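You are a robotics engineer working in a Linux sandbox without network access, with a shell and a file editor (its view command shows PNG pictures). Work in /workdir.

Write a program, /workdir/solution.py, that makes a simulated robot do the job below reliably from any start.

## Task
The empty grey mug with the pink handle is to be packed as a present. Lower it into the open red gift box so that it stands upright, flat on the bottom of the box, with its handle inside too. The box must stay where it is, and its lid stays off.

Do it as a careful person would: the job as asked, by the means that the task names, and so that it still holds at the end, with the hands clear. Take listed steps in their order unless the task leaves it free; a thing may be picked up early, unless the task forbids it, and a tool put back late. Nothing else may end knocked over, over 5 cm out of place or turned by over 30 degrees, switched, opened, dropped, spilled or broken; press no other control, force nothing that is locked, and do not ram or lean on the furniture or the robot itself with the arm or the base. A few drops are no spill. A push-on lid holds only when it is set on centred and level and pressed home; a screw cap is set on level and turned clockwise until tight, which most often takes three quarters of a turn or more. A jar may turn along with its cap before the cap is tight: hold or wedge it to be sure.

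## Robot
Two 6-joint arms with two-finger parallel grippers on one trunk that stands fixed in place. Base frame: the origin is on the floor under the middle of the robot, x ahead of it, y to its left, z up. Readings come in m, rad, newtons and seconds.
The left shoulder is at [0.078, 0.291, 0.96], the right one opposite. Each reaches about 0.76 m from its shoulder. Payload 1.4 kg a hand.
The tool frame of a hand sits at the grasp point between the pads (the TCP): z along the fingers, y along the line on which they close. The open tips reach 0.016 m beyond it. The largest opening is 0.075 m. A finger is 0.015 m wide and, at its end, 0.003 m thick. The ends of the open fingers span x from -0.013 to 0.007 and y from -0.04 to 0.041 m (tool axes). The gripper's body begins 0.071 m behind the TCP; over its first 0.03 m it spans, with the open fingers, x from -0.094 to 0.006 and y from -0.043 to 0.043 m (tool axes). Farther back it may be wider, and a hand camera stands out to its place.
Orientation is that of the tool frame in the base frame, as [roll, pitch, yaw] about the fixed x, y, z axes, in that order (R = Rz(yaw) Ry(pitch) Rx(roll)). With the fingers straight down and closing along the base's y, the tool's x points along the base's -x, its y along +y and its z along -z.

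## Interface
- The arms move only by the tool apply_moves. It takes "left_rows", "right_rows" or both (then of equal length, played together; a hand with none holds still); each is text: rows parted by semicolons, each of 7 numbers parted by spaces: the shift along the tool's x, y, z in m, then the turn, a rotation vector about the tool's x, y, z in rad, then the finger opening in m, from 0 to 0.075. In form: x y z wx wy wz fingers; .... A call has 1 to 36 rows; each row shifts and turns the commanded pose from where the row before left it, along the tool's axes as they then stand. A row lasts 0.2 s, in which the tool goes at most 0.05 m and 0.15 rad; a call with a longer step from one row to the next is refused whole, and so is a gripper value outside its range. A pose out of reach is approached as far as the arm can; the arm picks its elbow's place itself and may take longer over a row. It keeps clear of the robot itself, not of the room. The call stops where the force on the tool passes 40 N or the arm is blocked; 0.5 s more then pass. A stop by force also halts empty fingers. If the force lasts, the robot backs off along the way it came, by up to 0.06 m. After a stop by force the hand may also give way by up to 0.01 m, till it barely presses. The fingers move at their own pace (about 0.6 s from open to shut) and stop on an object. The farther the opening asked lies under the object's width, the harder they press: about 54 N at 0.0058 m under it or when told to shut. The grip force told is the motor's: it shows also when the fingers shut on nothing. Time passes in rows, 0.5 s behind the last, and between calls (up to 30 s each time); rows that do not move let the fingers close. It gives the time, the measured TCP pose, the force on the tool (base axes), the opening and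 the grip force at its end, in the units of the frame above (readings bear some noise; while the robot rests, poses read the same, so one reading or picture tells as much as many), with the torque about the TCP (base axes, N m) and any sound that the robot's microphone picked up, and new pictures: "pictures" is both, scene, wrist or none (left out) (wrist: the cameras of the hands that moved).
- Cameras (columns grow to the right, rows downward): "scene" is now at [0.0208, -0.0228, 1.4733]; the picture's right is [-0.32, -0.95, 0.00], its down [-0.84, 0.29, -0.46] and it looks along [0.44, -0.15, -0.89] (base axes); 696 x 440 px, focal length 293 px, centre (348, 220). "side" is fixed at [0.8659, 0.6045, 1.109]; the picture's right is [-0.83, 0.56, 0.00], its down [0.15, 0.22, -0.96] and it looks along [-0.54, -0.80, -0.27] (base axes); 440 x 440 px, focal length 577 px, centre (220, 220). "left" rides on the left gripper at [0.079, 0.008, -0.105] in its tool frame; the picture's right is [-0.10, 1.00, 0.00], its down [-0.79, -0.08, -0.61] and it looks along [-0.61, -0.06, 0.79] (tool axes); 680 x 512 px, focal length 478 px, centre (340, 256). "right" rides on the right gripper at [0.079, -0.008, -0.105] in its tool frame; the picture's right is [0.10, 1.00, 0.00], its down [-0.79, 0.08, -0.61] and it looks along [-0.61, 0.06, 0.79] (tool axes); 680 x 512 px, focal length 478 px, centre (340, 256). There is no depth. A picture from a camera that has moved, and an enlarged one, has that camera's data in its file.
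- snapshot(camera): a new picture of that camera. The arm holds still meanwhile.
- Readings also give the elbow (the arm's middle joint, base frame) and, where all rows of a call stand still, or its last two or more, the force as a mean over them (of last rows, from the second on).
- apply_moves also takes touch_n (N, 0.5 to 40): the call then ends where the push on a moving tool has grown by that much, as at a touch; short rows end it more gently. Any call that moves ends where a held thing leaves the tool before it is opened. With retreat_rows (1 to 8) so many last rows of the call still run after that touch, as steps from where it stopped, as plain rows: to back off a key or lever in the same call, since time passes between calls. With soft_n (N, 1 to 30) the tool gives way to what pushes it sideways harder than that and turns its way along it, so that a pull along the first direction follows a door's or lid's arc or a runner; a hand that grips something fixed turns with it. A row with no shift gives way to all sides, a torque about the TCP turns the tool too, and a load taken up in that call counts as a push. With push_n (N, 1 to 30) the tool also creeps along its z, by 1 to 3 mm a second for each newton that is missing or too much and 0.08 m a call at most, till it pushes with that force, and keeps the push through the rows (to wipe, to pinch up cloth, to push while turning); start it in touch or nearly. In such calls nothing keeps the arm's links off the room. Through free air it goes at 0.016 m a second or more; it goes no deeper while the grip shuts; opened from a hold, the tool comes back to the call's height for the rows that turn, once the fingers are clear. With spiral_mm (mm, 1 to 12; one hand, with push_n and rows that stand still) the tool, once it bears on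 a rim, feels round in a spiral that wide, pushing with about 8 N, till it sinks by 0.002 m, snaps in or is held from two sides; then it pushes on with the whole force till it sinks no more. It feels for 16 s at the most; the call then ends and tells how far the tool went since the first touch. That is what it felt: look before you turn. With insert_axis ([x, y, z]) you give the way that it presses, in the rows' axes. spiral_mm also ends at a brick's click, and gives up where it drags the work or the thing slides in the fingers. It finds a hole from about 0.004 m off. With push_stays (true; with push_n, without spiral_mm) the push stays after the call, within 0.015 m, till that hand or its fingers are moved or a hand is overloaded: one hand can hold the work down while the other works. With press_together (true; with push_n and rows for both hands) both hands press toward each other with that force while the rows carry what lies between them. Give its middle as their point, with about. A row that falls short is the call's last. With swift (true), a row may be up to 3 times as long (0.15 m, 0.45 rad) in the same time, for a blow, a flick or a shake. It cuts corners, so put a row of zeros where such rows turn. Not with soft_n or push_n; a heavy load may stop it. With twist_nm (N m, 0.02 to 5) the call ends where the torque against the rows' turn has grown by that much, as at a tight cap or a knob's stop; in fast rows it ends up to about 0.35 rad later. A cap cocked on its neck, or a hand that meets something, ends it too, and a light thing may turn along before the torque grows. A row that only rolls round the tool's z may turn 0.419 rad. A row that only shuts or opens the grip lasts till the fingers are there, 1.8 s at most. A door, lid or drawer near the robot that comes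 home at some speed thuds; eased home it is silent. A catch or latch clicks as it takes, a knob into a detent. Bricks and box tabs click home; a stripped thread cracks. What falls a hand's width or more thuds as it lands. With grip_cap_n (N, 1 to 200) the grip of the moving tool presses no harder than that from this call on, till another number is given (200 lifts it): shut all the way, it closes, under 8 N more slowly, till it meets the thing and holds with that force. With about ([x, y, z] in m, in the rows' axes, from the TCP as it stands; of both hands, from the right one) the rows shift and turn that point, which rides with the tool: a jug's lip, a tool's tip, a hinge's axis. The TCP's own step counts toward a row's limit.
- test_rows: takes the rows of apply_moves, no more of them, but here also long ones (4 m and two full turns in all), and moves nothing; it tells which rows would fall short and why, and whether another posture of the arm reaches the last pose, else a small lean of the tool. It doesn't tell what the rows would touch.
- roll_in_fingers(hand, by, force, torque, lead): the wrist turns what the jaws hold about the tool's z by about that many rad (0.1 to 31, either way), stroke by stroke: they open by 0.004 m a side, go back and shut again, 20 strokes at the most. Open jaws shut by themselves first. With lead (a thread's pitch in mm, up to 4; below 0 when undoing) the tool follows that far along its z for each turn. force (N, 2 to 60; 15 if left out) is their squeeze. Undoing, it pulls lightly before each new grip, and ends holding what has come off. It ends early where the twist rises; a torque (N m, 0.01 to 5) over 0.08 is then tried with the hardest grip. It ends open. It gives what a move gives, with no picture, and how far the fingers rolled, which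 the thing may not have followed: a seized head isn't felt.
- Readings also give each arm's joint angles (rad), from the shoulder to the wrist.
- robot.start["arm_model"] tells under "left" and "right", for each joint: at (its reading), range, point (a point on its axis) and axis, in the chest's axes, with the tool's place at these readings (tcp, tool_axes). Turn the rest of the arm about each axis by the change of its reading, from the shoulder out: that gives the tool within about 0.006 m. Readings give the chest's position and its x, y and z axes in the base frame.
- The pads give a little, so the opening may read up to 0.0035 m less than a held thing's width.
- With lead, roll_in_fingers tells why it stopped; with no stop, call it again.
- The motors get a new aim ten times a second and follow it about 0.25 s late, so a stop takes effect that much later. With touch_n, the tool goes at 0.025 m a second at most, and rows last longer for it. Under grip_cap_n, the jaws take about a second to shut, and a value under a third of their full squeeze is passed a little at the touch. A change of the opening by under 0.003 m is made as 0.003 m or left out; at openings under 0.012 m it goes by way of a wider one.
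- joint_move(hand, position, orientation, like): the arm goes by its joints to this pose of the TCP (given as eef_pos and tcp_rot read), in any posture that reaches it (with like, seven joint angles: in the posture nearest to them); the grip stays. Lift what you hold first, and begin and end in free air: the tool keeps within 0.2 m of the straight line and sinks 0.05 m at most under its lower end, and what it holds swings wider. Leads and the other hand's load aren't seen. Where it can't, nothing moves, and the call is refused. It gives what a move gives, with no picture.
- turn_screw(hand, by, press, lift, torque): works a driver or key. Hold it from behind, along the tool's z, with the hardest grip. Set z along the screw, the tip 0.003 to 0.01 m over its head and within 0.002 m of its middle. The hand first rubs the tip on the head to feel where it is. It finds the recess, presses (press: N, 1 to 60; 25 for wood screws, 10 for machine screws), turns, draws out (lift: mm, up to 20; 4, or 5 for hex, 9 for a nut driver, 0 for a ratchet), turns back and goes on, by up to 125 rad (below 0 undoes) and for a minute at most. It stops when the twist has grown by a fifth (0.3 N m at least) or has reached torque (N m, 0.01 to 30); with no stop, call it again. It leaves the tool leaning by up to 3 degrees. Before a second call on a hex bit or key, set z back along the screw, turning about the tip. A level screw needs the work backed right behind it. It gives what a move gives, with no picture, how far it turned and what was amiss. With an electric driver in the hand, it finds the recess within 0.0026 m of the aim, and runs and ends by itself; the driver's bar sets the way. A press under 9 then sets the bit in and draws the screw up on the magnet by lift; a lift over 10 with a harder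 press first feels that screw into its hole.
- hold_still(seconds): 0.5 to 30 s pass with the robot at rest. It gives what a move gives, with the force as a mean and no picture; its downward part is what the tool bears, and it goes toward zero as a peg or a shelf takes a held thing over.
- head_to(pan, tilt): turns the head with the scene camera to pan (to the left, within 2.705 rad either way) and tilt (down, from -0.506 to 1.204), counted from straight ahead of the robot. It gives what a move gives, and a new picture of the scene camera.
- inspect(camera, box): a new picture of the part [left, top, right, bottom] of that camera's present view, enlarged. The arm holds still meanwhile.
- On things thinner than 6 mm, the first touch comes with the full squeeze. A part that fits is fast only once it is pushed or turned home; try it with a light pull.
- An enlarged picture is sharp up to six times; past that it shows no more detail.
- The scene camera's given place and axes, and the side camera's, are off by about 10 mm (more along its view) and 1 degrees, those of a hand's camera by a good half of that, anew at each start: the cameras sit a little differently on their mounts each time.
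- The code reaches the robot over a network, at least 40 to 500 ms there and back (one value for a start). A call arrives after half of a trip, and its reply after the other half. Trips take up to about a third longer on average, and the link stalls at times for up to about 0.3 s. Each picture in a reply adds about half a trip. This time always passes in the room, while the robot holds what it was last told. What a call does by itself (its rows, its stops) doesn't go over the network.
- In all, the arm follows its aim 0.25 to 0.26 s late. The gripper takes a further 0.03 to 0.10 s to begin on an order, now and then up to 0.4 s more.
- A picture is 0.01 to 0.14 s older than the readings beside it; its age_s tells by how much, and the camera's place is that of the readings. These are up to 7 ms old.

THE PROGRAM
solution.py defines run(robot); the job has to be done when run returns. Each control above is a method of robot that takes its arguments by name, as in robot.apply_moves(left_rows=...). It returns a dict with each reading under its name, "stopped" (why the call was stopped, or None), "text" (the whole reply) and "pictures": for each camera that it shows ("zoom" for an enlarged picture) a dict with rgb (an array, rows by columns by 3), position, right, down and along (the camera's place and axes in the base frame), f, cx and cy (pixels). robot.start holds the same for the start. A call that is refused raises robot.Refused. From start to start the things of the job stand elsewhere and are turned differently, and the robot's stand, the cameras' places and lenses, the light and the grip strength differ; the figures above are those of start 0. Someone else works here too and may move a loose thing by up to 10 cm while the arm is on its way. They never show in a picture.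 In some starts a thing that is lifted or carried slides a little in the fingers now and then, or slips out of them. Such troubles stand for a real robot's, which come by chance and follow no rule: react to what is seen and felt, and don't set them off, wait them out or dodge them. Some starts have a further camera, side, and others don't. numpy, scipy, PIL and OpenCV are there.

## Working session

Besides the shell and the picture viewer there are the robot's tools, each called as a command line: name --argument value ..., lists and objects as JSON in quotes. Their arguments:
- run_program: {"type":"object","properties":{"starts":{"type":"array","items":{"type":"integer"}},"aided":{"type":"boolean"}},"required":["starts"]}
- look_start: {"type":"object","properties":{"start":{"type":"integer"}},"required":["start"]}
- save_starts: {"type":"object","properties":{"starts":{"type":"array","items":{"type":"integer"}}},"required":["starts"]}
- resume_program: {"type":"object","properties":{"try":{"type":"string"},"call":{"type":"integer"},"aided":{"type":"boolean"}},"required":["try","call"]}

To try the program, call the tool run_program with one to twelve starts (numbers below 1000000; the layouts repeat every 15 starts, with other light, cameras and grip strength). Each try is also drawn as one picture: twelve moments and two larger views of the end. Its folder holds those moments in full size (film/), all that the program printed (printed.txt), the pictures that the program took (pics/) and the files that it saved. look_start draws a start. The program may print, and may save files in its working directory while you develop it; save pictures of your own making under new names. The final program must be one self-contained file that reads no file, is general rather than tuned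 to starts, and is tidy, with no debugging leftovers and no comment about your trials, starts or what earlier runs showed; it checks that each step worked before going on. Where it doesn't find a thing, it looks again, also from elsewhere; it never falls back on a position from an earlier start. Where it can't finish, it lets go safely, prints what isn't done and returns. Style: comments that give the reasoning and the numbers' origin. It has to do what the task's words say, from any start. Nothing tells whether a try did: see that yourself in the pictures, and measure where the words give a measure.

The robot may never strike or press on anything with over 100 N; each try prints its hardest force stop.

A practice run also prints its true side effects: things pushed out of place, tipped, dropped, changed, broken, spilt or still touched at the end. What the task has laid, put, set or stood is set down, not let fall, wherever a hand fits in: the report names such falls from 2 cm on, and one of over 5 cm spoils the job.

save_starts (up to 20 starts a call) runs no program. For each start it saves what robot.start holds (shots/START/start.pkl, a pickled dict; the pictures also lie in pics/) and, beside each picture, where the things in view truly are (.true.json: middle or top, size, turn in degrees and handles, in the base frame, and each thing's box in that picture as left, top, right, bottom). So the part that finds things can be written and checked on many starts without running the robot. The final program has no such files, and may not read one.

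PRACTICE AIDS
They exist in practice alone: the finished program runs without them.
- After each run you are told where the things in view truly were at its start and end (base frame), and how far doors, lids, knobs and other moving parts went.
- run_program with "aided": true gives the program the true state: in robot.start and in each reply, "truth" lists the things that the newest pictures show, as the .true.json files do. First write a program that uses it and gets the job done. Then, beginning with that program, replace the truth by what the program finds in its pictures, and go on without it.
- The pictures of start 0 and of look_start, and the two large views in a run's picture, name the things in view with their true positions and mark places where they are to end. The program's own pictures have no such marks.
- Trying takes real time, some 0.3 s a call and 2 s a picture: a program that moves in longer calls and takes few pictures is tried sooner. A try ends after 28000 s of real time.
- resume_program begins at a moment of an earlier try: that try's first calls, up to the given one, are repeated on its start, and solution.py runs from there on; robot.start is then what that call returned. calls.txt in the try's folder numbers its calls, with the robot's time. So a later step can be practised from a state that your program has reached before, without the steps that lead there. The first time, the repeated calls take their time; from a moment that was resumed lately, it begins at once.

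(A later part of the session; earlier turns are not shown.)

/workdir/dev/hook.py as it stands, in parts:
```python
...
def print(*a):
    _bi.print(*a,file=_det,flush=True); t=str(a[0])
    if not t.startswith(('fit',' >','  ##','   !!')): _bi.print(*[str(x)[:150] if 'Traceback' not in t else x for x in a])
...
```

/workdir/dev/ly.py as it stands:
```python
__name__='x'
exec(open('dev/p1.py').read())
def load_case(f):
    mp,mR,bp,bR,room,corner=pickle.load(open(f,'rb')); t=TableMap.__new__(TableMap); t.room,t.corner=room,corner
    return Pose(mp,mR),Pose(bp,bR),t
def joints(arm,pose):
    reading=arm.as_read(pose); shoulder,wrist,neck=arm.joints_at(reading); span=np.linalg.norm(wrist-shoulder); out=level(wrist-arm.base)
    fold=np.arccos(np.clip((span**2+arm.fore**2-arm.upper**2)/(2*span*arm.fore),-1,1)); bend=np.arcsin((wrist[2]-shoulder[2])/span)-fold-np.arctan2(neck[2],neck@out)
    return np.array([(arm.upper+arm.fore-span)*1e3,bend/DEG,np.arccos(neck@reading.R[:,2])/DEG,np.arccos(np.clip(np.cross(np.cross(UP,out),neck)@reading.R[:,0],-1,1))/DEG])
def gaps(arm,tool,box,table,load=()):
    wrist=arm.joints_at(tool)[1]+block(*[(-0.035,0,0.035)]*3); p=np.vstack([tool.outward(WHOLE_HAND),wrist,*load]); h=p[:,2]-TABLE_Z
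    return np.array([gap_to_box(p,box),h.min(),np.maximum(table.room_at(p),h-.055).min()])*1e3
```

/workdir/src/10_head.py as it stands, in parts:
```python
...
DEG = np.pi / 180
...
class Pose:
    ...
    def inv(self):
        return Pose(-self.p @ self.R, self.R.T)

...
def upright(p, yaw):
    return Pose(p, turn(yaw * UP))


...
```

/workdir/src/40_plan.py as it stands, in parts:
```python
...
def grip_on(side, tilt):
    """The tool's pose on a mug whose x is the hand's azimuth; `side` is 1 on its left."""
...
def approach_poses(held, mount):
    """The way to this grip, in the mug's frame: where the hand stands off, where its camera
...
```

```bash
cd /workdir && cat > /tmp/t.py <<'E'
exec(open('dev/ly.py').read())
mug,box,table=load_case(sorted(glob.glob('runs/031*/lying*'))[0]); top=np.arctan2(mug.R[2,1],mug.R[2,0])
for arm,side,tilt,roll in itertools.product(arms[1:],(-1,),(36,52,68),(0,15,30,45,60)):
    held=(upright(np.zeros(3),top-side*(90+roll)*DEG)@grip_on(side,tilt*DEG)).inv()
    print(arm.side,side,tilt,roll,*[np.r_[joints(arm,mug@p),gaps(arm,mug@p,box,table)].round().astype(int) for p in approach_poses(held,arm.mount)])
E
python3 /tmp/t.py
```

```text
right -1 36 0 [-125  166   84   90  214    0    0] [-42 -16  90  90 214   0   0] [-42 -14  85  90 214  25   0] [-17 -14  81  90 169  25   0]
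right -1 36 15 [-89 124  80  28 214  16   0] [-103   86   82   11  216   -8    0] [-77  57  80  41 220  13   0] [-36  38  78  58 174  13   0]
right -1 36 30 [-88 116  73   2 218  33   0] [-120   94   74   17  224  -12    0] [-113   79   73   34  229    2    0] [-73  66  72  47 184   2   0]
right -1 36 45 [-108  117   65   12  225   51    4] [-139  102   67   24  236  -13    0] [-143   91   65   35  242   -6    0] [-108   83   65   44  197   -6    0]
right -1 36 60 [-141  122   59   24  235   68   15] [-161  109   60   30  238  -10    0] [-171  101   58   39  254  -10    0] [-140   95   59   46  209  -10    0]
right -1 52 0 [ 62 -49  81  90 216   0   0] [  4 -26  74  90 191   0   0] [  5 -24  69  90 176  25   0] [ 26 -35  65  90 147  25   0]
right -1 52 15 [ 50  21  76  48 216  23   0] [  2  22  71  65 183   0   0] [ -3  23  66  71 181  20   0] [ 20   1  63  75 142  20   0]
right -1 52 30 [ 11  63  67  39 220  47   3] [-28  57  65  53 184   2   0] [-35  50  61  60 191  17   0] [ -9  45  58  66 152  17   0]
right -1 52 45 [-34  91  58  40 200  71  16] [-63  76  57  49 197   7   0] [-74  70  54  56 204  15   0] [-49  65  52  61 165  15   0]
right -1 52 60 [-86 102  50  44 211  92  37] [-102   90   50   50  214   14    0] [-116   85   47   55  221   15    0] [-92  81  46  60 181  15   0]
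right -1 68 0 [ 81 -55  74  90 223   0   0] [ 24 -37  66  90 182   0   0] [ 48 -42  51  90 145  25   0] [ 65 -47  47  90 117  25   0]
right -1 68 15 [ 83  -3  70  62 222  27   0] [ 26   0  64  72 172   4   0] [ 45 -12  49  79 148  27   0] [ 62 -19  46  81 116  27   0]
right -1 68 30 [ 44  38  62  51 224  54   5] [  1  44  58  61 172   9   0] [ 18  22  45  71 157  30   0] [ 36  13  42  74 123  30   0]
right -1 68 45 [ -7  82  53  48 190  81  26] [-37  68  51  56 184  17   0] [-23  58  39  67 171  33   0] [ -5  56  37  70 137  33   0]
right -1 68 60 [-65  96  44  50 197 104  49] [-80  84  44  55 200  27   0] [-71  75  32  65 186  26   0] [-53  73  31  68 152  26   0]
```

```bash
cd /workdir && ls && wc -l src/* dev/*.py && cat build.sh && ls runs | tail -20
```

```text
build.sh
dev
pics
runs
shots
show_truth.py
solution.py
src
start0
   109 src/10_head.py
   575 src/20_vision.py
   194 src/30_arm.py
   282 src/40_plan.py
   455 src/50_job.py
    16 dev/c1.py
    57 dev/c2.py
    76 dev/c3.py
    17 dev/c4.py
    23 dev/c5.py
    23 dev/cl.py
    19 dev/e1.py
    22 dev/e2.py
    64 dev/e3.py
    67 dev/e4.py
    10 dev/ed.py
    28 dev/em.py
  1418 dev/final_v1.py
   101 dev/fit0.py
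    24 dev/g.py
    34 dev/gs.py
    19 dev/h1.py
    23 dev/h2.py
    21 dev/h3.py
   124 dev/hook.py
    13 dev/hy.py
    21 dev/j1.py
    23 dev/kick.py
    13 dev/l2.py
    12 dev/lc.py
    51 dev/lib0.py
    21 dev/load.py
    12 dev/ly.py
    11 dev/m1.py
    10 dev/mont.py
    22 dev/mt.py
    17 dev/p1.py
     7 dev/p2.py
     7 dev/r1.py
    21 dev/r2.py
    30 dev/r3.py
    22 dev/rp.py
    16 dev/scr.py
    16 dev/sl.py
    22 dev/so.py
    15 dev/st.py
    16 dev/su.py
    37 dev/sv.py
     6 dev/tr.py
     4 dev/tt.py
    55 dev/w.py
  4301 total
#!/bin/sh
cd /workdir; cat src/*.py > solution.py; [ "$1" = final ] || cat dev/hook.py >> solution.py; python3 -c "import ast;ast.parse(open('solution.py').read())"
024_start210
024_start212
025_start212
026_start210
027_start212
028_start212
029_start211
030_start77
030_start78
030_start79
030_start80
030_start81
030_start82
030_start83
030_start84
030_start85
030_start86
030_start87
030_start88
031_start87
```

```bash
cd /workdir && cat src/10_head.py src/20_vision.py
```

```text
"""Pack the grey mug into the open red gift box."""
import itertools

import cv2
import numpy as np
from scipy.interpolate import CubicSpline
from scipy.linalg import block_diag
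from scipy.spatial import ConvexHull
from scipy.spatial.transform import Rotation

# ---------------------------------------------------------------------------
# Shapes, in m, measured on the things themselves.  The origin of mug and box is
# the middle of the foot, z is up, and the mug's handle points along its x.
# ---------------------------------------------------------------------------
TABLE_Z = 0.75                      # the table's top; the head camera's height is fitted to it
MUG_H, MUG_R, MUG_BORE = 0.100, 0.0403, 0.0363
MUG_RIM = [(MUG_R, 0.0987), (0.0383, MUG_H), (MUG_BORE, 0.0987)]     # its section (radius, z)
MUG_FOOT = [(0.0393, 0.0037), (0.0355, 0.0)]                        # that of the foot's bevel
HANDLE_PATH = [(0.042, 0.0855), (0.055, 0.0878), (0.0665, 0.0775), (0.0725, 0.056),
               (0.068, 0.0335), (0.056, 0.023), (0.042, 0.018)]  # the tube's middle (x, z)
HANDLE_TUBE = 0.0056                # the tube's radius
BOX_H, BOX_OUT = 0.0962, 0.0645     # height and half width of the red outside
BOX_LINING = 0.0639                 # half width of the white lining at the rim
BOX_ROOM, BOX_FLOOR = 0.062, 0.004  # half width of the free room, height of its floor

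UP = np.array([0.0, 0.0, 1.0])
DEG = np.pi / 180
FIXED = 1e-6                        # the doubt of what a fit must leave alone


def turn(vector):
    return Rotation.from_rotvec(vector).as_matrix()


def turn_vector(R):
    return Rotation.from_matrix(R).as_rotvec()


def unit(v):
    return v / np.maximum(np.linalg.norm(v, axis=-1, keepdims=True), 1e-12)


def level(v):
    return unit(v * (1, 1, 0))


def heading(angle):
    """The level unit vector(s) at this angle from x."""
    return np.stack([np.cos(angle), np.sin(angle), np.zeros_like(angle, float)], -1)


def wrap(angle):
    return (angle + np.pi) % (2 * np.pi) - np.pi


class Pose:
    """A place p and axes R (as columns)."""

    def __init__(self, p, R):
        self.p, self.R = np.array(p, float), np.array(R, float)

    def __matmul__(self, other):
        return Pose(self.p + self.R @ other.p, self.R @ other.R)

    def inv(self):
        return Pose(-self.p @ self.R, self.R.T)

    def outward(self, points):
        return self.p + np.asarray(points) @ self.R.T

    def inward(self, points):
        return (np.asarray(points) - self.p) @ self.R

    def shifted(self, by):
        return Pose(self.p + by, self.R)

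    def turned(self, vector, about):
        R = turn(vector)
        return Pose(about + R @ (self.p - about), R @ self.R)

    @property
    def yaw(self):
        return np.arctan2(self.R[1, 0], self.R[0, 0])

    @property
    def lean(self):
        return np.arccos(np.clip(self.R[2, 2], -1, 1))


def upright(p, yaw):
    return Pose(p, turn(yaw * UP))


MUG_MIDDLE = upright(MUG_H / 2 * UP, 0)


def lying(place, direction, side=1):
    """A mug on its side, with its middle over this place and its opening in this direction.
    It has rolled until the handle, on the given side, meets the table."""
    roll = np.arccos((MUG_R - HANDLE_TUBE) / max(HANDLE_PATH)[0])
    R = turn(direction * UP) @ turn((0, 90 * DEG, 0)) @ turn(side * roll * UP)
    return Pose(place + MUG_R * UP, R) @ MUG_MIDDLE.inv()


def place_of(mug):
    """The spot on the table under the mug's middle."""
    return np.r_[(mug @ MUG_MIDDLE).p[:2], TABLE_Z]


# ---------------------------------------------------------------------------
# Seeing.  There is no depth and no camera is quite where it is said to be, so
# edge models of known size are fitted to the pictures, together with the
# cameras' own poses.  A model is a set of marks: a point on an edge, the edge's
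# direction, the side on which a colour channel is higher, and that channel.
# ---------------------------------------------------------------------------
LIGHT, WHITE, RED, PINK, EITHER, SHEEN = range(6)   # EITHER: of unknown sign; SHEEN: light, if it shows


def join(parts):
    return [np.concatenate(column) for column in zip(*parts)]


def line_marks(a, b, side, channel, count):
    a, b = np.array(a, float), np.array(b, float)
    share = (np.arange(count)[:, None] + 0.5) / count
    return (a + share * (b - a), np.tile(unit(b - a), (count, 1)),
            np.tile(np.array(side, float), (count, 1)), np.full(count, channel))


def solid(points):
    """The planes of the convex solid round these points."""
    return np.unique(ConvexHull(points).equations.round(9), axis=0)


def block(xs, ys, zs):
    return np.array(list(itertools.product(xs, ys, zs)), float)


def blocked(planes, points, eye):
    """Which of the points does the solid hide from the eye?"""
    start = points @ planes[:, :3].T + planes[:, 3]
    rate = (eye - points) @ planes[:, :3].T
    share = -start / np.where(abs(rate) < 1e-12, 1e-12, rate)
    enters = np.where(rate <= -1e-12, share, 0).max(1)
    leaves = np.where(rate > -1e-12, share, 1).min(1)
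    return np.maximum(enters, 0) < np.minimum(leaves, 1)


def handle_line(steps):
    spline = CubicSpline(np.arange(len(HANDLE_PATH)), [(x, 0, z) for x, z in HANDLE_PATH])
    return spline(steps), unit(spline(steps, 1))


MUG_SOLID = solid([MUG_R * 1.03 * heading(a) + z * UP
                   for a in np.arange(0, 360, 15) * DEG for z in (0, MUG_H + 0.001)])
HANDLE_SOLID = solid((handle_line(np.arange(7))[0][:, None] + block((0, 0.008), (-0.011, 0.011), (-0.007, 0.007)))
                     .reshape(-1, 3))
BOX_SOLIDS = [solid(block((BOX_ROOM, BOX_OUT + 0.001), (-BOX_OUT, BOX_OUT), (0, BOX_H + 0.001))
                    @ turn(k * 90 * DEG * UP)) for k in range(4)]


def ring_marks(section, out, eye, side, channel):
    """A ring with this section, in the directions `out`: its inner (`side` 1) or outer outline
    if the eye is above it, else the other way round."""
    along = np.cross(UP, out)
    corners = np.array([radius * out + z * UP for radius, z in section])
    across = side * unit(np.cross(eye - corners[0], along))
    outermost = corners[(corners * across).sum(2).argmax(0), np.arange(len(out))]
    return outermost, along, -across, np.full(len(out), channel)


def body_marks(eye):
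    """The mug without its handle: the rim (a ridge, brighter than the walls), foot and flanks."""
    distance = np.hypot(eye[0], eye[1])
    facing, half = np.arctan2(eye[1], eye[0]), np.arccos(min(MUG_R / distance, 1))
    near = heading(facing + np.linspace(-0.95, 0.95, 24) * half)
    far = heading(facing + np.pi + np.linspace(-0.95, 0.95, 24) * (np.pi - half))
    slope = (eye[2] - MUG_H) / distance
    if slope > 0.12:
        parts = [ring_marks(MUG_RIM, heading(np.arange(48) * np.pi / 24), eye, side, LIGHT) for side in (-1, 1)]
    else:                       # edge-on, only its crest against the room is sure to show
        parts = [ring_marks(MUG_RIM, far if slope > 0 else near, eye, -1 if slope > 0 else 1, EITHER),
                 ring_marks(MUG_RIM, near, eye, -1, SHEEN)]
        if slope > 0.03:
            parts.append(ring_marks(MUG_RIM, near, eye, 1, SHEEN))
    parts.append(ring_marks(MUG_FOOT, (near if eye[2] > 0 else far)[1::2], eye, -1 if eye[2] > 0 else 1, EITHER))
    for out in heading(facing + np.array([-half, half])):
        parts.append(line_marks(MUG_FOOT[0][0] * out + 0.008 * UP, MUG_R * out + (MUG_H - 0.004) * UP,
                                -out, EITHER, 20))
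    return join(parts)


def lying_marks(eye):
    """On its side, the mug's rim may be darker than its walls.  Seen side-on, only the foot's
    bevel tells the two ends apart."""
    points, along, side, channel = body_marks(eye)
    keep = channel != SHEEN
    parts = [(points[keep], along[keep], side[keep], np.full(keep.sum(), EITHER))]
    facing, half = np.arctan2(eye[1], eye[0]), np.arccos(min(MUG_R / np.hypot(eye[0], eye[1]), 1))
    for out in heading(facing + np.array([-half, half])):
        parts.append(line_marks(*[radius * out + z * UP for radius, z in MUG_FOOT], -out, EITHER, 4))
        parts.append(line_marks(MUG_R * out + (MUG_H - 0.004) * UP, MUG_R * out + MUG_RIM[0][1] * UP, -out, EITHER, 4))
    return join(parts)


def handle_marks(eye):
    middle, along = handle_line(np.linspace(0.4, 5.6, 18))
    across = unit(np.cross(along, eye - middle))
    marks = join([(middle + side * HANDLE_TUBE * across, along, -side * across, np.full(len(middle), PINK))
                  for side in (-1, 1)])
    free = ~blocked(MUG_SOLID, marks[0], eye)
    return [column[free] for column in marks]


def mug_marks(eye):
    return join([body_marks(eye), handle_marks(eye)])


def box_marks(eye):
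    """The white lining's rim, and the outline of the red walls that face the eye."""
    parts = []
    for k in range(4):
        out, along = heading(k * 90 * DEG), heading((k + 1) * 90 * DEG)
        faces = eye @ out > BOX_OUT
        parts.append(line_marks(BOX_LINING * (out - 0.94 * along) + BOX_H * UP,
                                BOX_LINING * (out + 0.94 * along) + BOX_H * UP, -out, WHITE, 20))
        if faces:
            parts.append(line_marks(BOX_OUT * (out - 0.9 * along), BOX_OUT * (out + 0.9 * along), UP, RED, 10))
        if faces != (eye @ along > BOX_OUT):
            corner = BOX_OUT * (out + along)
            parts.append(line_marks(corner + 0.006 * UP, corner + (BOX_H - 0.006) * UP,
                                    -along if faces else -out, RED, 12))
    return join(parts)


# A finger's outline in the tool frame as (x, thickness beyond its pad, z): the
# back of the edge that faces the hand's camera, and the far edge of the pad.
FINGER_BACK = [(0.0075, 0.0016, 0.0163), (0.0075, 0.0067, -0.0097), (0.0075, 0.012, -0.0217)]
FINGER_EDGE = [(0.0065, 0, 0.0171), (-0.004, 0, 0.0167), (-0.0131, 0, 0.0078), (-0.0245, 0, -0.0097)]


def finger_marks(opening):
    parts = []
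    for side, path in itertools.product((-1, 1), (FINGER_BACK, FINGER_EDGE)):
        path = (np.array(path) + (0, opening / 2, 0)) * (1, side, 1)
        parts += [line_marks(a, b, (0, 1, 0), EITHER, 10) for a, b in zip(path, path[1:])]
    return join(parts)


# The rest of the hand in the tool frame, a few mm oversize.
PALM = block((-0.097, 0.012), (-0.052, 0.052), (-0.097, -0.052))
WRIST = block((-0.076, -0.01), (-0.033, 0.033), (-0.26, -0.097))
STALK = block((-0.02, 0.08), (-0.009, 0.009), (-0.130, -0.118))
HOUSING = block((0.074, 0.104), (-0.016, 0.016), (-0.137, -0.107))      # of the hand's camera


def hand_solids(opening):
    """Fingers, palm and wrist: what they hide is ignored."""
    finger = np.vstack([block((-0.01, 0.009), (-0.002, 0.005), (0.019,)),
                        block((-0.09, 0.012), (-0.002, 0.027), (-0.06,))]) + (0, opening / 2, 0)
    return [solid(part) for part in (finger, finger * (1, -1, 1), PALM, WRIST)]


class Body(Pose):
    """A pose for the fit to find.  It is expected where it is first put, give or take
    `doubt`: three shifts (m) and three turns (rad), in the base axes or about those of `pivot`."""

    def __init__(self, pose, doubt, marks=None, solids=(), middle=0.07 * UP):
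        super().__init__(pose.p, pose.R)
        self.expected = Pose(pose.p, pose.R)
        self.doubt, self.pivot = np.array(doubt, float), None
        self.marks, self.solids, self.middle = marks, solids, middle

    def put(self, pose):
        self.p, self.R = pose.p.copy(), pose.R.copy()

    def pose(self):
        return Pose(self.p, self.R)

    def stiffness(self):
        """How firmly the expectation holds against shifts of the origin and turns about it."""
        lever = np.eye(6)
        if self.pivot is not None:
            lever[:3, 3:] = np.cross(np.eye(3), self.pivot.p - self.expected.p).T
            lever[3:, 3:] = self.pivot.R.T
        return lever.T @ np.diag(np.array(self.doubt) ** -2.0) @ lever


def doubt(metres, radians):
    return [metres] * 3 + [radians] * 3


def standing(across, height, yaw):
    """The doubt of a thing that stands on the table."""
    return [across, across, height, FIXED, FIXED, yaw]


def mug_body(pose, doubts):
    return Body(pose, doubts, mug_marks, [MUG_SOLID])


def box_body(pose, doubts):
    return Body(pose, doubts, box_marks, BOX_SOLIDS)


class Picture:
    def __init__(self, data):
        self.rgb, self.f = data["rgb"], data["f"]
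        self.centre = np.array([data["cx"], data["cy"]]) - 0.5      # as array indices
        self.size = np.array(self.rgb.shape[1::-1])
        axes = np.array([data["right"], data["down"], data["along"]]).T
        self.told = Pose(data["position"], Rotation.from_matrix(axes).as_matrix())
        r, g, b = cv2.split(cv2.GaussianBlur(self.rgb.astype(np.float32), (0, 0), 0.8))
        # Red card, yellow ribbon and black table all lack blue, so blue marks the white lining.
        light = (r + g + b) / 3
        self.channels = [light, b, r - b, r - g, b, light]

    def project(self, eye, points):
        local = eye.inward(points)
        return self.f * local[..., :2] / np.maximum(local[..., 2:], 1e-3) + self.centre

    def holds(self, pixels, margin=3):
        return ((pixels > margin) & (pixels < self.size - 1 - margin)).all(-1)


def look_up(image, pixels):
    flat = np.round(pixels).astype(int)
    return image[np.clip(flat[..., 1], 0, image.shape[0] - 1), np.clip(flat[..., 0], 0, image.shape[1] - 1)]


class Camera(Body):
    """One viewpoint with its pictures.  `screens` are (pose, solids) that stand in its view;
    `own` are solids in the camera's frame that ride with it."""

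    def __init__(self, pose, doubts, pictures, screens=(), own=()):
        super().__init__(pose, doubts)
        self.pictures, self.screens = list(pictures), list(screens)
        self.own = own


def in_sight(camera, points, others):
    """Which of the points are hidden neither by the robot nor by these other things?"""
    screens = camera.screens + [(other, other.solids) for other in others]
    if camera.own:
        screens.append((camera @ camera.own[0], camera.own[1]))
    shown = camera.inward(points)[:, 2] > 0.03
    for pose, solids in screens:
        local, eye = pose.inward(points), pose.inward(camera.p)
        for planes in solids:
            shown &= ~blocked(planes, local, eye)
    return shown


def visible_marks(camera, picture, thing, others):
    """The thing's marks in this picture: points, pixels, normals (to the high side), channels."""
    points, along, side, channel = thing.marks(thing.inward(camera.p))
    points = thing.outward(points)
    pixels = picture.project(camera, points)
    keep = picture.holds(pixels) & in_sight(camera, points, [other for other in others if other is not thing])
    tangent = unit(picture.project(camera, points + 1e-4 * along @ thing.R.T) - pixels)
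    normal = np.stack([-tangent[:, 1], tangent[:, 0]], 1)
    high = picture.project(camera, points + 1e-4 * side @ thing.R.T) - pixels
    normal *= np.where((high * normal).sum(1) < 0, -1, 1)[:, None]
< truncated lines 364-414 >
...ray ones count less.
                weight = (np.minimum(slope / 8, 1) / (1 + (offset / (0.4 * window)) ** 2) ** 2
                          / max(1.0, 0.0005 * scale) ** 2)
                local = camera.inward(points)
                pull = (np.c_[normal, -(normal * local[:, :2]).sum(1) / local[:, 2]]
                        * (picture.f / local[:, 2:])) @ camera.R.T
                J = np.zeros((len(points), len(b)))
                J[:, slots[i]] = np.c_[pull, np.cross(points - thing.p, pull)]
                J[:, slots[k]] = -np.c_[pull, np.cross(points - camera.p, pull)]
                A += J.T @ (J * weight[:, None])
                b += J.T @ (weight * offset)
        step = np.linalg.solve(A, b)
        for body, slot in zip(bodies, slots):
            body.put(Pose(body.p + step[slot][:3], turn(step[slot][3:]) @ body.R))


def agreement(camera, thing, others=()):
    """The share of the thing's visible marks that lie on an edge, and how many are visible."""
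    hits = []
    for picture in camera.pictures:
        _, pixels, normal, channel = visible_marks(camera, picture, thing, others)
        if len(pixels):
            window = max(0.0009 * pixels_per_metre(camera, picture, thing), 1.5)
            offset, slope = find_edges(picture, pixels, normal, channel, window)
            hits += list(((slope > 3) & (abs(offset) <= window))[channel != SHEEN])
    return (np.mean(hits) if hits else 0.0), len(hits)


def best_fit(cameras, things, seeds, reaches, fewest):
    """A fit stays in the nearest hollow: fit the last thing after each step of `seeds`, which
    puts the bodies, and keep the best that shows more than the `fewest` marks.  Returns the
    share of its marks that lie on edges."""
    bodies, best = [*things, *cameras], (-1, None)
    for _ in seeds:
        fit(cameras, things, reaches)
        shares, counts = np.array([agreement(camera, things[-1], things) for camera in cameras]).T
        share = shares @ counts / counts.sum() if counts.sum() > fewest else 0.0
        if share > best[0]:
            best = (share, [body.pose() for body in bodies])
        if share > 0.85:
            break
    for body, pose in zip(bodies, best[1]):
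        body.put(pose)
    return best[0]


class Votes:
    """Slides outlines over a camera's first picture, by up to `reach` m at the thing's
    distance, and tells how well they lie on edges."""

    def __init__(self, camera, thing, reach):
        self.camera, self.picture = camera, camera.pictures[0]
        scale = pixels_per_metre(camera, self.picture, thing)
        self.cell = max(1.0, 0.001 * scale)         # a millimetre or a pixel
        self.span = int(reach * scale / self.cell) + 1
        self.slopes = []
        for channel in self.picture.channels:
            small = cv2.resize(channel, None, fx=1 / self.cell, fy=1 / self.cell, interpolation=cv2.INTER_AREA)
            self.slopes.append([np.pad(part, self.span + 1)
                                for part in np.gradient(cv2.GaussianBlur(small, (0, 0), 1.2))])

    def cast(self, thing, others):
        """The votes for each slide (no slide is in the middle) and the number of voters."""
        _, pixels, normal, channel = visible_marks(self.camera, self.picture, thing, others)
        side = 2 * self.span + 1
        votes = np.zeros((side, side), np.float32)
        for (x, y), (nx, ny), c in zip(np.round((pixels + 0.5) / self.cell + 0.5).astype(int), normal, channel):
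            part = np.s_[y:y + side, x:x + side]
            slope = self.slopes[c][1][part] * np.float32(nx) + self.slopes[c][0][part] * np.float32(ny)
            votes += np.clip(0.5 * abs(slope) if c == EITHER else slope, 0, 5)
        return votes, len(pixels)


def along_sight(camera, thing, depths, rolls=(0,)):
    """The thing's poses at these changes of its distance and rolls about the line of sight."""
    middle = thing.outward(thing.middle)
    sight = unit(middle - camera.p)
    return [thing.turned(roll * sight, middle).shifted(depth * sight) for depth in depths for roll in rolls]


def lock_on(camera, thing, mover, reach, poses=None, others=()):
    """Slide the outlines that the thing has in these poses over one picture, and put `mover`
    (the camera or the thing) where they lie best on edges."""
    ballot, picture = Votes(camera, thing, reach), camera.pictures[0]
    start = thing.pose()
    best, best_pose = -1, start
    for pose in poses or [start]:
        thing.put(pose)
        votes, voters = ballot.cast(thing, others)
        merit = votes.max() / (voters + 20)         # 20: a handful of marks proves little
        if merit > best:
            middle = thing.outward(thing.middle)
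            slide = (np.array(np.unravel_index(votes.argmax(), votes.shape))[::-1] - ballot.span) * ballot.cell
            seen = unit(camera.R @ np.r_[(picture.project(camera, middle) + slide - picture.centre) / picture.f, 1])
            swing = turn(np.cross(unit(middle - camera.p), seen))
            best, best_pose = merit, Pose(camera.p + swing @ (thing.p - camera.p), swing @ thing.R)
    if mover is thing:
        thing.put(best_pose)
    else:
        thing.put(start)
        camera.put(start @ best_pose.inv() @ camera)


def likely_poses(cameras, thing, reach, turns, others):
    """For each of these turns about its middle, the thing's pose within `reach` at which its
    outline lies best on edges in all the cameras at once; the best first."""
    shifts = block(*[np.arange(-(reach // 0.0015), reach // 0.0015 + 1) * 0.0015] * 3)
    start, middle = thing.pose(), thing.outward(thing.middle)
    ballots = [Votes(camera, thing, 1.5 * reach) for camera in cameras]
    slides = [(b.picture.project(b.camera, middle + shifts) - b.picture.project(b.camera, middle)) / b.cell + b.span
              for b in ballots]
    nearness = 1 - 0.1 * (shifts ** 2).sum(1) / reach ** 2          # of equals, the least shift wins
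    found = []
    for vector in turns:
        thing.put(start.turned(vector, middle))
        casts = [ballot.cast(thing, others) for ballot in ballots]
        merit = (nearness * sum(look_up(votes, slide) for (votes, _), slide in zip(casts, slides))
                 / (sum(voters for _, voters in casts) + 20))
        found.append((-merit.max(), thing.shifted(shifts[merit.argmax()])))
    return [pose for _, pose in sorted(found, key=lambda option: option[0])]


def find_mount(picture, told, opening):
    """The camera's pose on the hand, from the open fingers in its picture, and how well they fit."""
    fits = []
    for depth in np.arange(-0.015, 0.016, 0.005):
        camera = Camera(told, doubt(0.006, 0.6 * DEG), [picture])
        fingers = Body(upright(np.zeros(3), 0), doubt(FIXED, FIXED),
                       lambda eye: finger_marks(opening), middle=np.zeros(3))
        lock_on(camera, fingers, camera, 0.018, along_sight(camera, fingers, [depth]))
        fit([camera], [fingers], (0.003, 0.002, 0.002, 0.001, 0.001, 0.0006, 0.0006))
        fits.append((agreement(camera, fingers)[0], camera.pose()))
    return max(fits, key=lambda found: found[0])


def sweep_table(camera, picture, height, step, score_of, count, apart):
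    """The best few places on the table ahead (x, y, angle) for a score of many places."""
    xs, ys = np.meshgrid(np.arange(0.3, 0.9, step), np.arange(-0.8, 0.8, step))
    places = np.stack([xs.ravel(), ys.ravel(), np.full(xs.size, height)], 1)
    places = places[picture.holds(picture.project(camera, places + 0.05 * UP), 8)]
    if not len(places):
        return []
    score, angle = score_of(places)
    found = []
    while len(found) < count and score.max() > 0:
        i = score.argmax()
        found.append((upright(places[i], angle[i]), score[i]))
        score[np.linalg.norm(places - places[i], axis=1) < apart] = 0
    return found


def box_guesses(camera, picture, height):
    """Places where red walls stand round a pale opening."""
    r, g, b = cv2.split(picture.rgb.astype(np.float32) + 4)
    red = ((r > 1.7 * b) & (r > 1.5 * g) & (r > 45)).astype(np.float32)
    pale = ((np.minimum(g, b) > 0.55 * r) & (b > 60)).astype(np.float32)

    def score_of(places):
        scores = []
        yaws = np.arange(0, 90, 10) * DEG
        for yaw in yaws:
            R = turn(yaw * UP)
            opening = block((-0.052, 0, 0.052), (-0.052, 0, 0.052), (BOX_H,)) @ R.T
            inside = look_up(pale, picture.project(camera, places[:, None] + opening)).mean(1)
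            walls, weights = 0, 1e-9
            for k in range(4):
                face = block((BOX_OUT,), (-0.052, -0.025, 0.025, 0.052), (0.02, 0.05, 0.085))
                face = face @ turn((yaw + k * 90 * DEG) * UP).T
                weight = np.maximum(unit(camera.p - places) @ heading(yaw + k * 90 * DEG) - 0.1, 0)
                walls = walls + weight * look_up(red, picture.project(camera, places[:, None] + face)).mean(1)
                weights = weights + weight
            scores.append(inside * walls / weights)
        return np.max(scores, 0) - 0.3, yaws[np.argmax(scores, 0)]

    return [pose for pose, _ in sweep_table(camera, picture, height, 0.008, score_of, 3, 0.06)]


def standing_outline(places, eye):
    """Points well inside, just inside and outside the outline of a mug that stands at each place."""
    facing = np.arctan2(eye[1] - places[:, 1], eye[0] - places[:, 0])
    # The outline as (angle from the eye's side, height): far rim, foot, flanks.
    angles, heights = np.array([(a, MUG_H) for a in range(90, 271, 20)] + [(a, 0.012) for a in range(-60, 61, 30)]
                               + [(a, z) for a in (-90, 90) for z in (0.02, 0.04, 0.06, 0.08)]).T
    out, base = heading(facing[:, None] + angles * DEG), places[:, None] + heights[:, None] * UP
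    return [base + radius * out for radius in (0.5 * MUG_R, MUG_R - 0.005, MUG_R + 0.012)]


def lying_outline(places, eye):
    """The same for a mug that lies any way round: it fills one ball and stays within another."""
    middles = places[:, None] + MUG_R * UP
    across = unit(np.cross(middles - eye, UP))
    angles = np.arange(0, 360, 15)[:, None] * DEG
    out = np.cos(angles) * across + np.sin(angles) * unit(np.cross(middles - eye, across))
    return [middles + radius * out for radius in (0.4 * MUG_R, MUG_R - 0.007, np.hypot(MUG_R, MUG_H / 2) + 0.008)]


def mug_guesses(camera, picture, height, outline):
    """Places where a grey shape with this outline is lighter than the table all round."""
    r, g, b = cv2.split(cv2.GaussianBlur(picture.rgb.astype(np.float32), (0, 0), 0.7) + 8)
    grey = (np.maximum(np.maximum(r, g), b) < 1.45 * np.minimum(np.minimum(r, g), b)).astype(np.float32)
    shade = np.log(b)

    def score_of(places):
        filled, inner, outer = (picture.project(camera, points) for points in outline(places, camera.p))
        contrast = np.clip((look_up(shade, inner) - look_up(shade, outer)) / 0.4, -0.5, 1)
        score = (contrast * look_up(grey, inner)).mean(1) * look_up(grey, filled).mean(1)
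        return score - 0.2, np.zeros(len(places))

    return [pose for pose, _ in sweep_table(camera, picture, height, 0.005, score_of, 5, 0.04)]


def handle_yaw(cameras, mug, others=(), span=180 * DEG):
    """The turn of the mug about its axis, up to `span` either way, that puts the handle on a
    pink band of its width, and how many points of the handle then lie on such a band."""
    turns = np.arange(-span, span, 3 * DEG)
    middle, along = (np.vstack([line @ (mug.R @ turn(a * UP)).T for a in turns])
                     for line in handle_line(np.linspace(0.5, 5.5, 24)))
    middle = middle + mug.p
    merit, hits = np.zeros(len(turns)), np.zeros(len(turns))
    for camera in cameras:
        picture = camera.pictures[0]
        r, g, b = cv2.split(cv2.GaussianBlur(picture.rgb.astype(np.float32), (0, 0), 1.0) + 12)
        # The handle has 1.3 to 2.2 times as much red as green, the red card more, grey less.
        pink = np.clip((r / g - 1.15) / 0.25, 0, 1) * np.clip((2.8 - r / g) / 0.5, 0, 1) * (b > 0.7 * g)
        across = unit(np.cross(along, camera.p - middle))
        band = look_up(pink, picture.project(camera, middle + np.multiply.outer(
            (-0.003, 0, 0.003, -0.01, 0.01), across)))
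        # The box's reflections are pink too, but broad; its edges are, but thin.
        value = band[:3].min(0) - 0.7 * band[3:].min(0) - 0.3 * band[3:].mean(0)
        shown = (picture.holds(picture.project(camera, middle)) & in_sight(camera, middle, others)
                 & ~blocked(MUG_SOLID, mug.inward(middle), mug.inward(camera.p)))
        merit += (shown * (value - 0.25)).reshape(len(turns), -1).sum(1)
        hits += (shown * value.clip(0)).reshape(len(turns), -1).sum(1)
    best = np.convolve(np.r_[merit[-1], merit, merit[0]], np.ones(3), "valid").argmax()
    return turns[best], hits[best]


class TableMap:
    """How far each place on the table round the mug is from the table's edge and from all
    things but mug and box, judged by the edges in a picture."""
    CELL, SPAN = 0.003, 0.27

    def __init__(self, camera, mug, box):
        picture, steps = camera.pictures[0], np.arange(-self.SPAN, self.SPAN, self.CELL)
        self.corner = place_of(mug)[:2] - self.SPAN
        shade = np.log(cv2.GaussianBlur(picture.rgb.astype(np.float32), (0, 0), 1.5) + 12)
        slope = np.hypot(*np.gradient(shade, axis=(0, 1))).max(2)
        for thing, plan in ((mug, MUG_POINTS * (1.25, 1.25, 0)), (box, block(*[(-0.075, 0.075)] * 2, (0,)))):
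            halo = picture.project(camera, thing.outward(np.vstack([plan - 0.01 * UP, plan + 0.11 * UP])))
            cv2.fillConvexPoly(slope, cv2.convexHull(halo.astype(np.int32)), 0)
        # The top's cloudy pattern and soft shadows change by under 7 % a pixel, outlines by over 11 %.
        _, lines = cv2.connectedComponents((slope > 0.06).astype(np.uint8))
        outlines = cv2.dilate(np.isin(lines, lines[slope > 0.1]).astype(np.uint8), np.ones((3, 3)))
        xs, ys = np.meshgrid(steps, steps)
        pixels = picture.project(camera, place_of(mug) + np.stack([xs, ys, np.zeros_like(xs)], -1))
        free = np.pad((look_up(outlines, pixels) == 0) & picture.holds(pixels), 1)
        self.room = cv2.distanceTransform(free.astype(np.uint8), cv2.DIST_L2, 5)[1:-1, 1:-1] * self.CELL

    def room_at(self, places):
        return look_up(self.room, (places[..., :2] - self.corner) / self.CELL)

    def free_places(self, start):
        """Places to which the mug can be carried low from `start`, in a straight line."""
        steps = np.arange(-0.18, 0.181, 0.015)
        places = start + block(steps, steps, (0,))
        ways = start + np.linspace(0, 1, 25)[:, None, None] * (places - start)
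        # The handle sweeps 78 mm round the place; on the way, the foot's 40 mm must be clear.
        return places[(self.room_at(places) > 0.075)
                      & (self.room_at(ways).min(0) > min(0.045, 0.8 * self.room_at(start)))]
```

```bash
cd /workdir && sed -n 250,312p src/20_vision.py
```

```text
    keep = picture.holds(pixels) & in_sight(camera, points, [other for other in others if other is not thing])
    tangent = unit(picture.project(camera, points + 1e-4 * along @ thing.R.T) - pixels)
    normal = np.stack([-tangent[:, 1], tangent[:, 0]], 1)
    high = picture.project(camera, points + 1e-4 * side @ thing.R.T) - pixels
    normal *= np.where((high * normal).sum(1) < 0, -1, 1)[:, None]
    return points[keep], pixels[keep], normal[keep], channel[keep]


def find_edges(picture, pixels, normal, channel, reach):
    """For each mark the offset (px) along its normal to the likeliest edge within `reach`,
    and that edge's slope in grey levels a pixel (0 where there is none)."""
    steps = np.arange(-np.ceil(reach) - 1, np.ceil(reach) + 1.01, 0.5)
    tangent = np.stack([-normal[:, 1], normal[:, 0]], 1)
    grid = (pixels[:, None, None] + steps[:, None, None] * normal[:, None, None]
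            + np.array([-1.5, 0, 1.5])[:, None] * tangent[:, None, None]).astype(np.float32)
    profile = np.zeros((len(pixels), len(steps)), np.float32)
    for c in np.unique(channel):
        rows = channel == c
        read = cv2.remap(picture.channels[c], grid[rows].reshape(rows.sum(), -1, 2), None,
                         cv2.INTER_LINEAR, borderMode=cv2.BORDER_REPLICATE)
        profile[rows] = read.reshape(rows.sum(), -1, 3).mean(2)
    slope = profile[:, 2:] - profile[:, :-2]
    slope[channel == EITHER] = abs(slope[channel == EITHER])
    before, here, after, steps = slope[:, :-2], slope[:, 1:-1], slope[:, 2:], steps[2:-2]
    peak = (here >= before) & (here > after) & (here > 2.0)         # 2 levels: above the grain
    merit = np.where(peak, np.sqrt(abs(here)) * np.exp(-0.5 * (steps / reach) ** 2), 0)
    at = np.arange(len(pixels)), merit.argmax(1)
    between = 0.25 * (before[at] - after[at]) / np.minimum(before[at] - 2 * here[at] + after[at], -1e-6)
    found = merit[at] > 0
    return np.where(found, steps[at[1]] + between, 0), np.where(found, here[at], 0)


def pixels_per_metre(camera, picture, thing):
    return picture.f / max(camera.inward(thing.outward(thing.middle))[2], 0.05)


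NARROWING = (0.006, 0.005, 0.004, 0.003, 0.002, 0.0015, 0.0012, 0.0012)


def fit(cameras, things, reaches=NARROWING):
    """Gauss-Newton on all poses at once, seeking edges ever nearer (m) to the model."""
    bodies = list(things) + list(cameras)
    slots = [slice(6 * i, 6 * i + 6) for i in range(len(bodies))]
    for reach in reaches:
        A = block_diag(*[body.stiffness() for body in bodies])
        b = -A @ np.concatenate([np.r_[body.p - body.expected.p, turn_vector(body.R @ body.expected.R.T)]
                                 for body in bodies])
        for (i, thing), (k, camera) in itertools.product(enumerate(things), enumerate(cameras, len(things))):
            for picture in camera.pictures:
                points, pixels, normal, channel = visible_marks(camera, picture, thing, things)
                if not len(points):
                    continue
                scale = pixels_per_metre(camera, picture, thing)
                window = max(reach * scale, 2.0)
                offset, slope = find_edges(picture, pixels, normal, channel, window)
                # An edge is trusted to 1 px or 0.5 mm; faint and stray ones count less.
                weight = (np.minimum(slope / 8, 1) / (1 + (offset / (0.4 * window)) ** 2) ** 2
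                          / max(1.0, 0.0005 * scale) ** 2)
                local = camera.inward(points)
                pull = (np.c_[normal, -(normal * local[:, :2]).sum(1) / local[:, 2]]
                        * (picture.f / local[:, 2:])) @ camera.R.T
                J = np.zeros((len(points), len(b)))
                J[:, slots[i]] = np.c_[pull, np.cross(points - thing.p, pull)]
```

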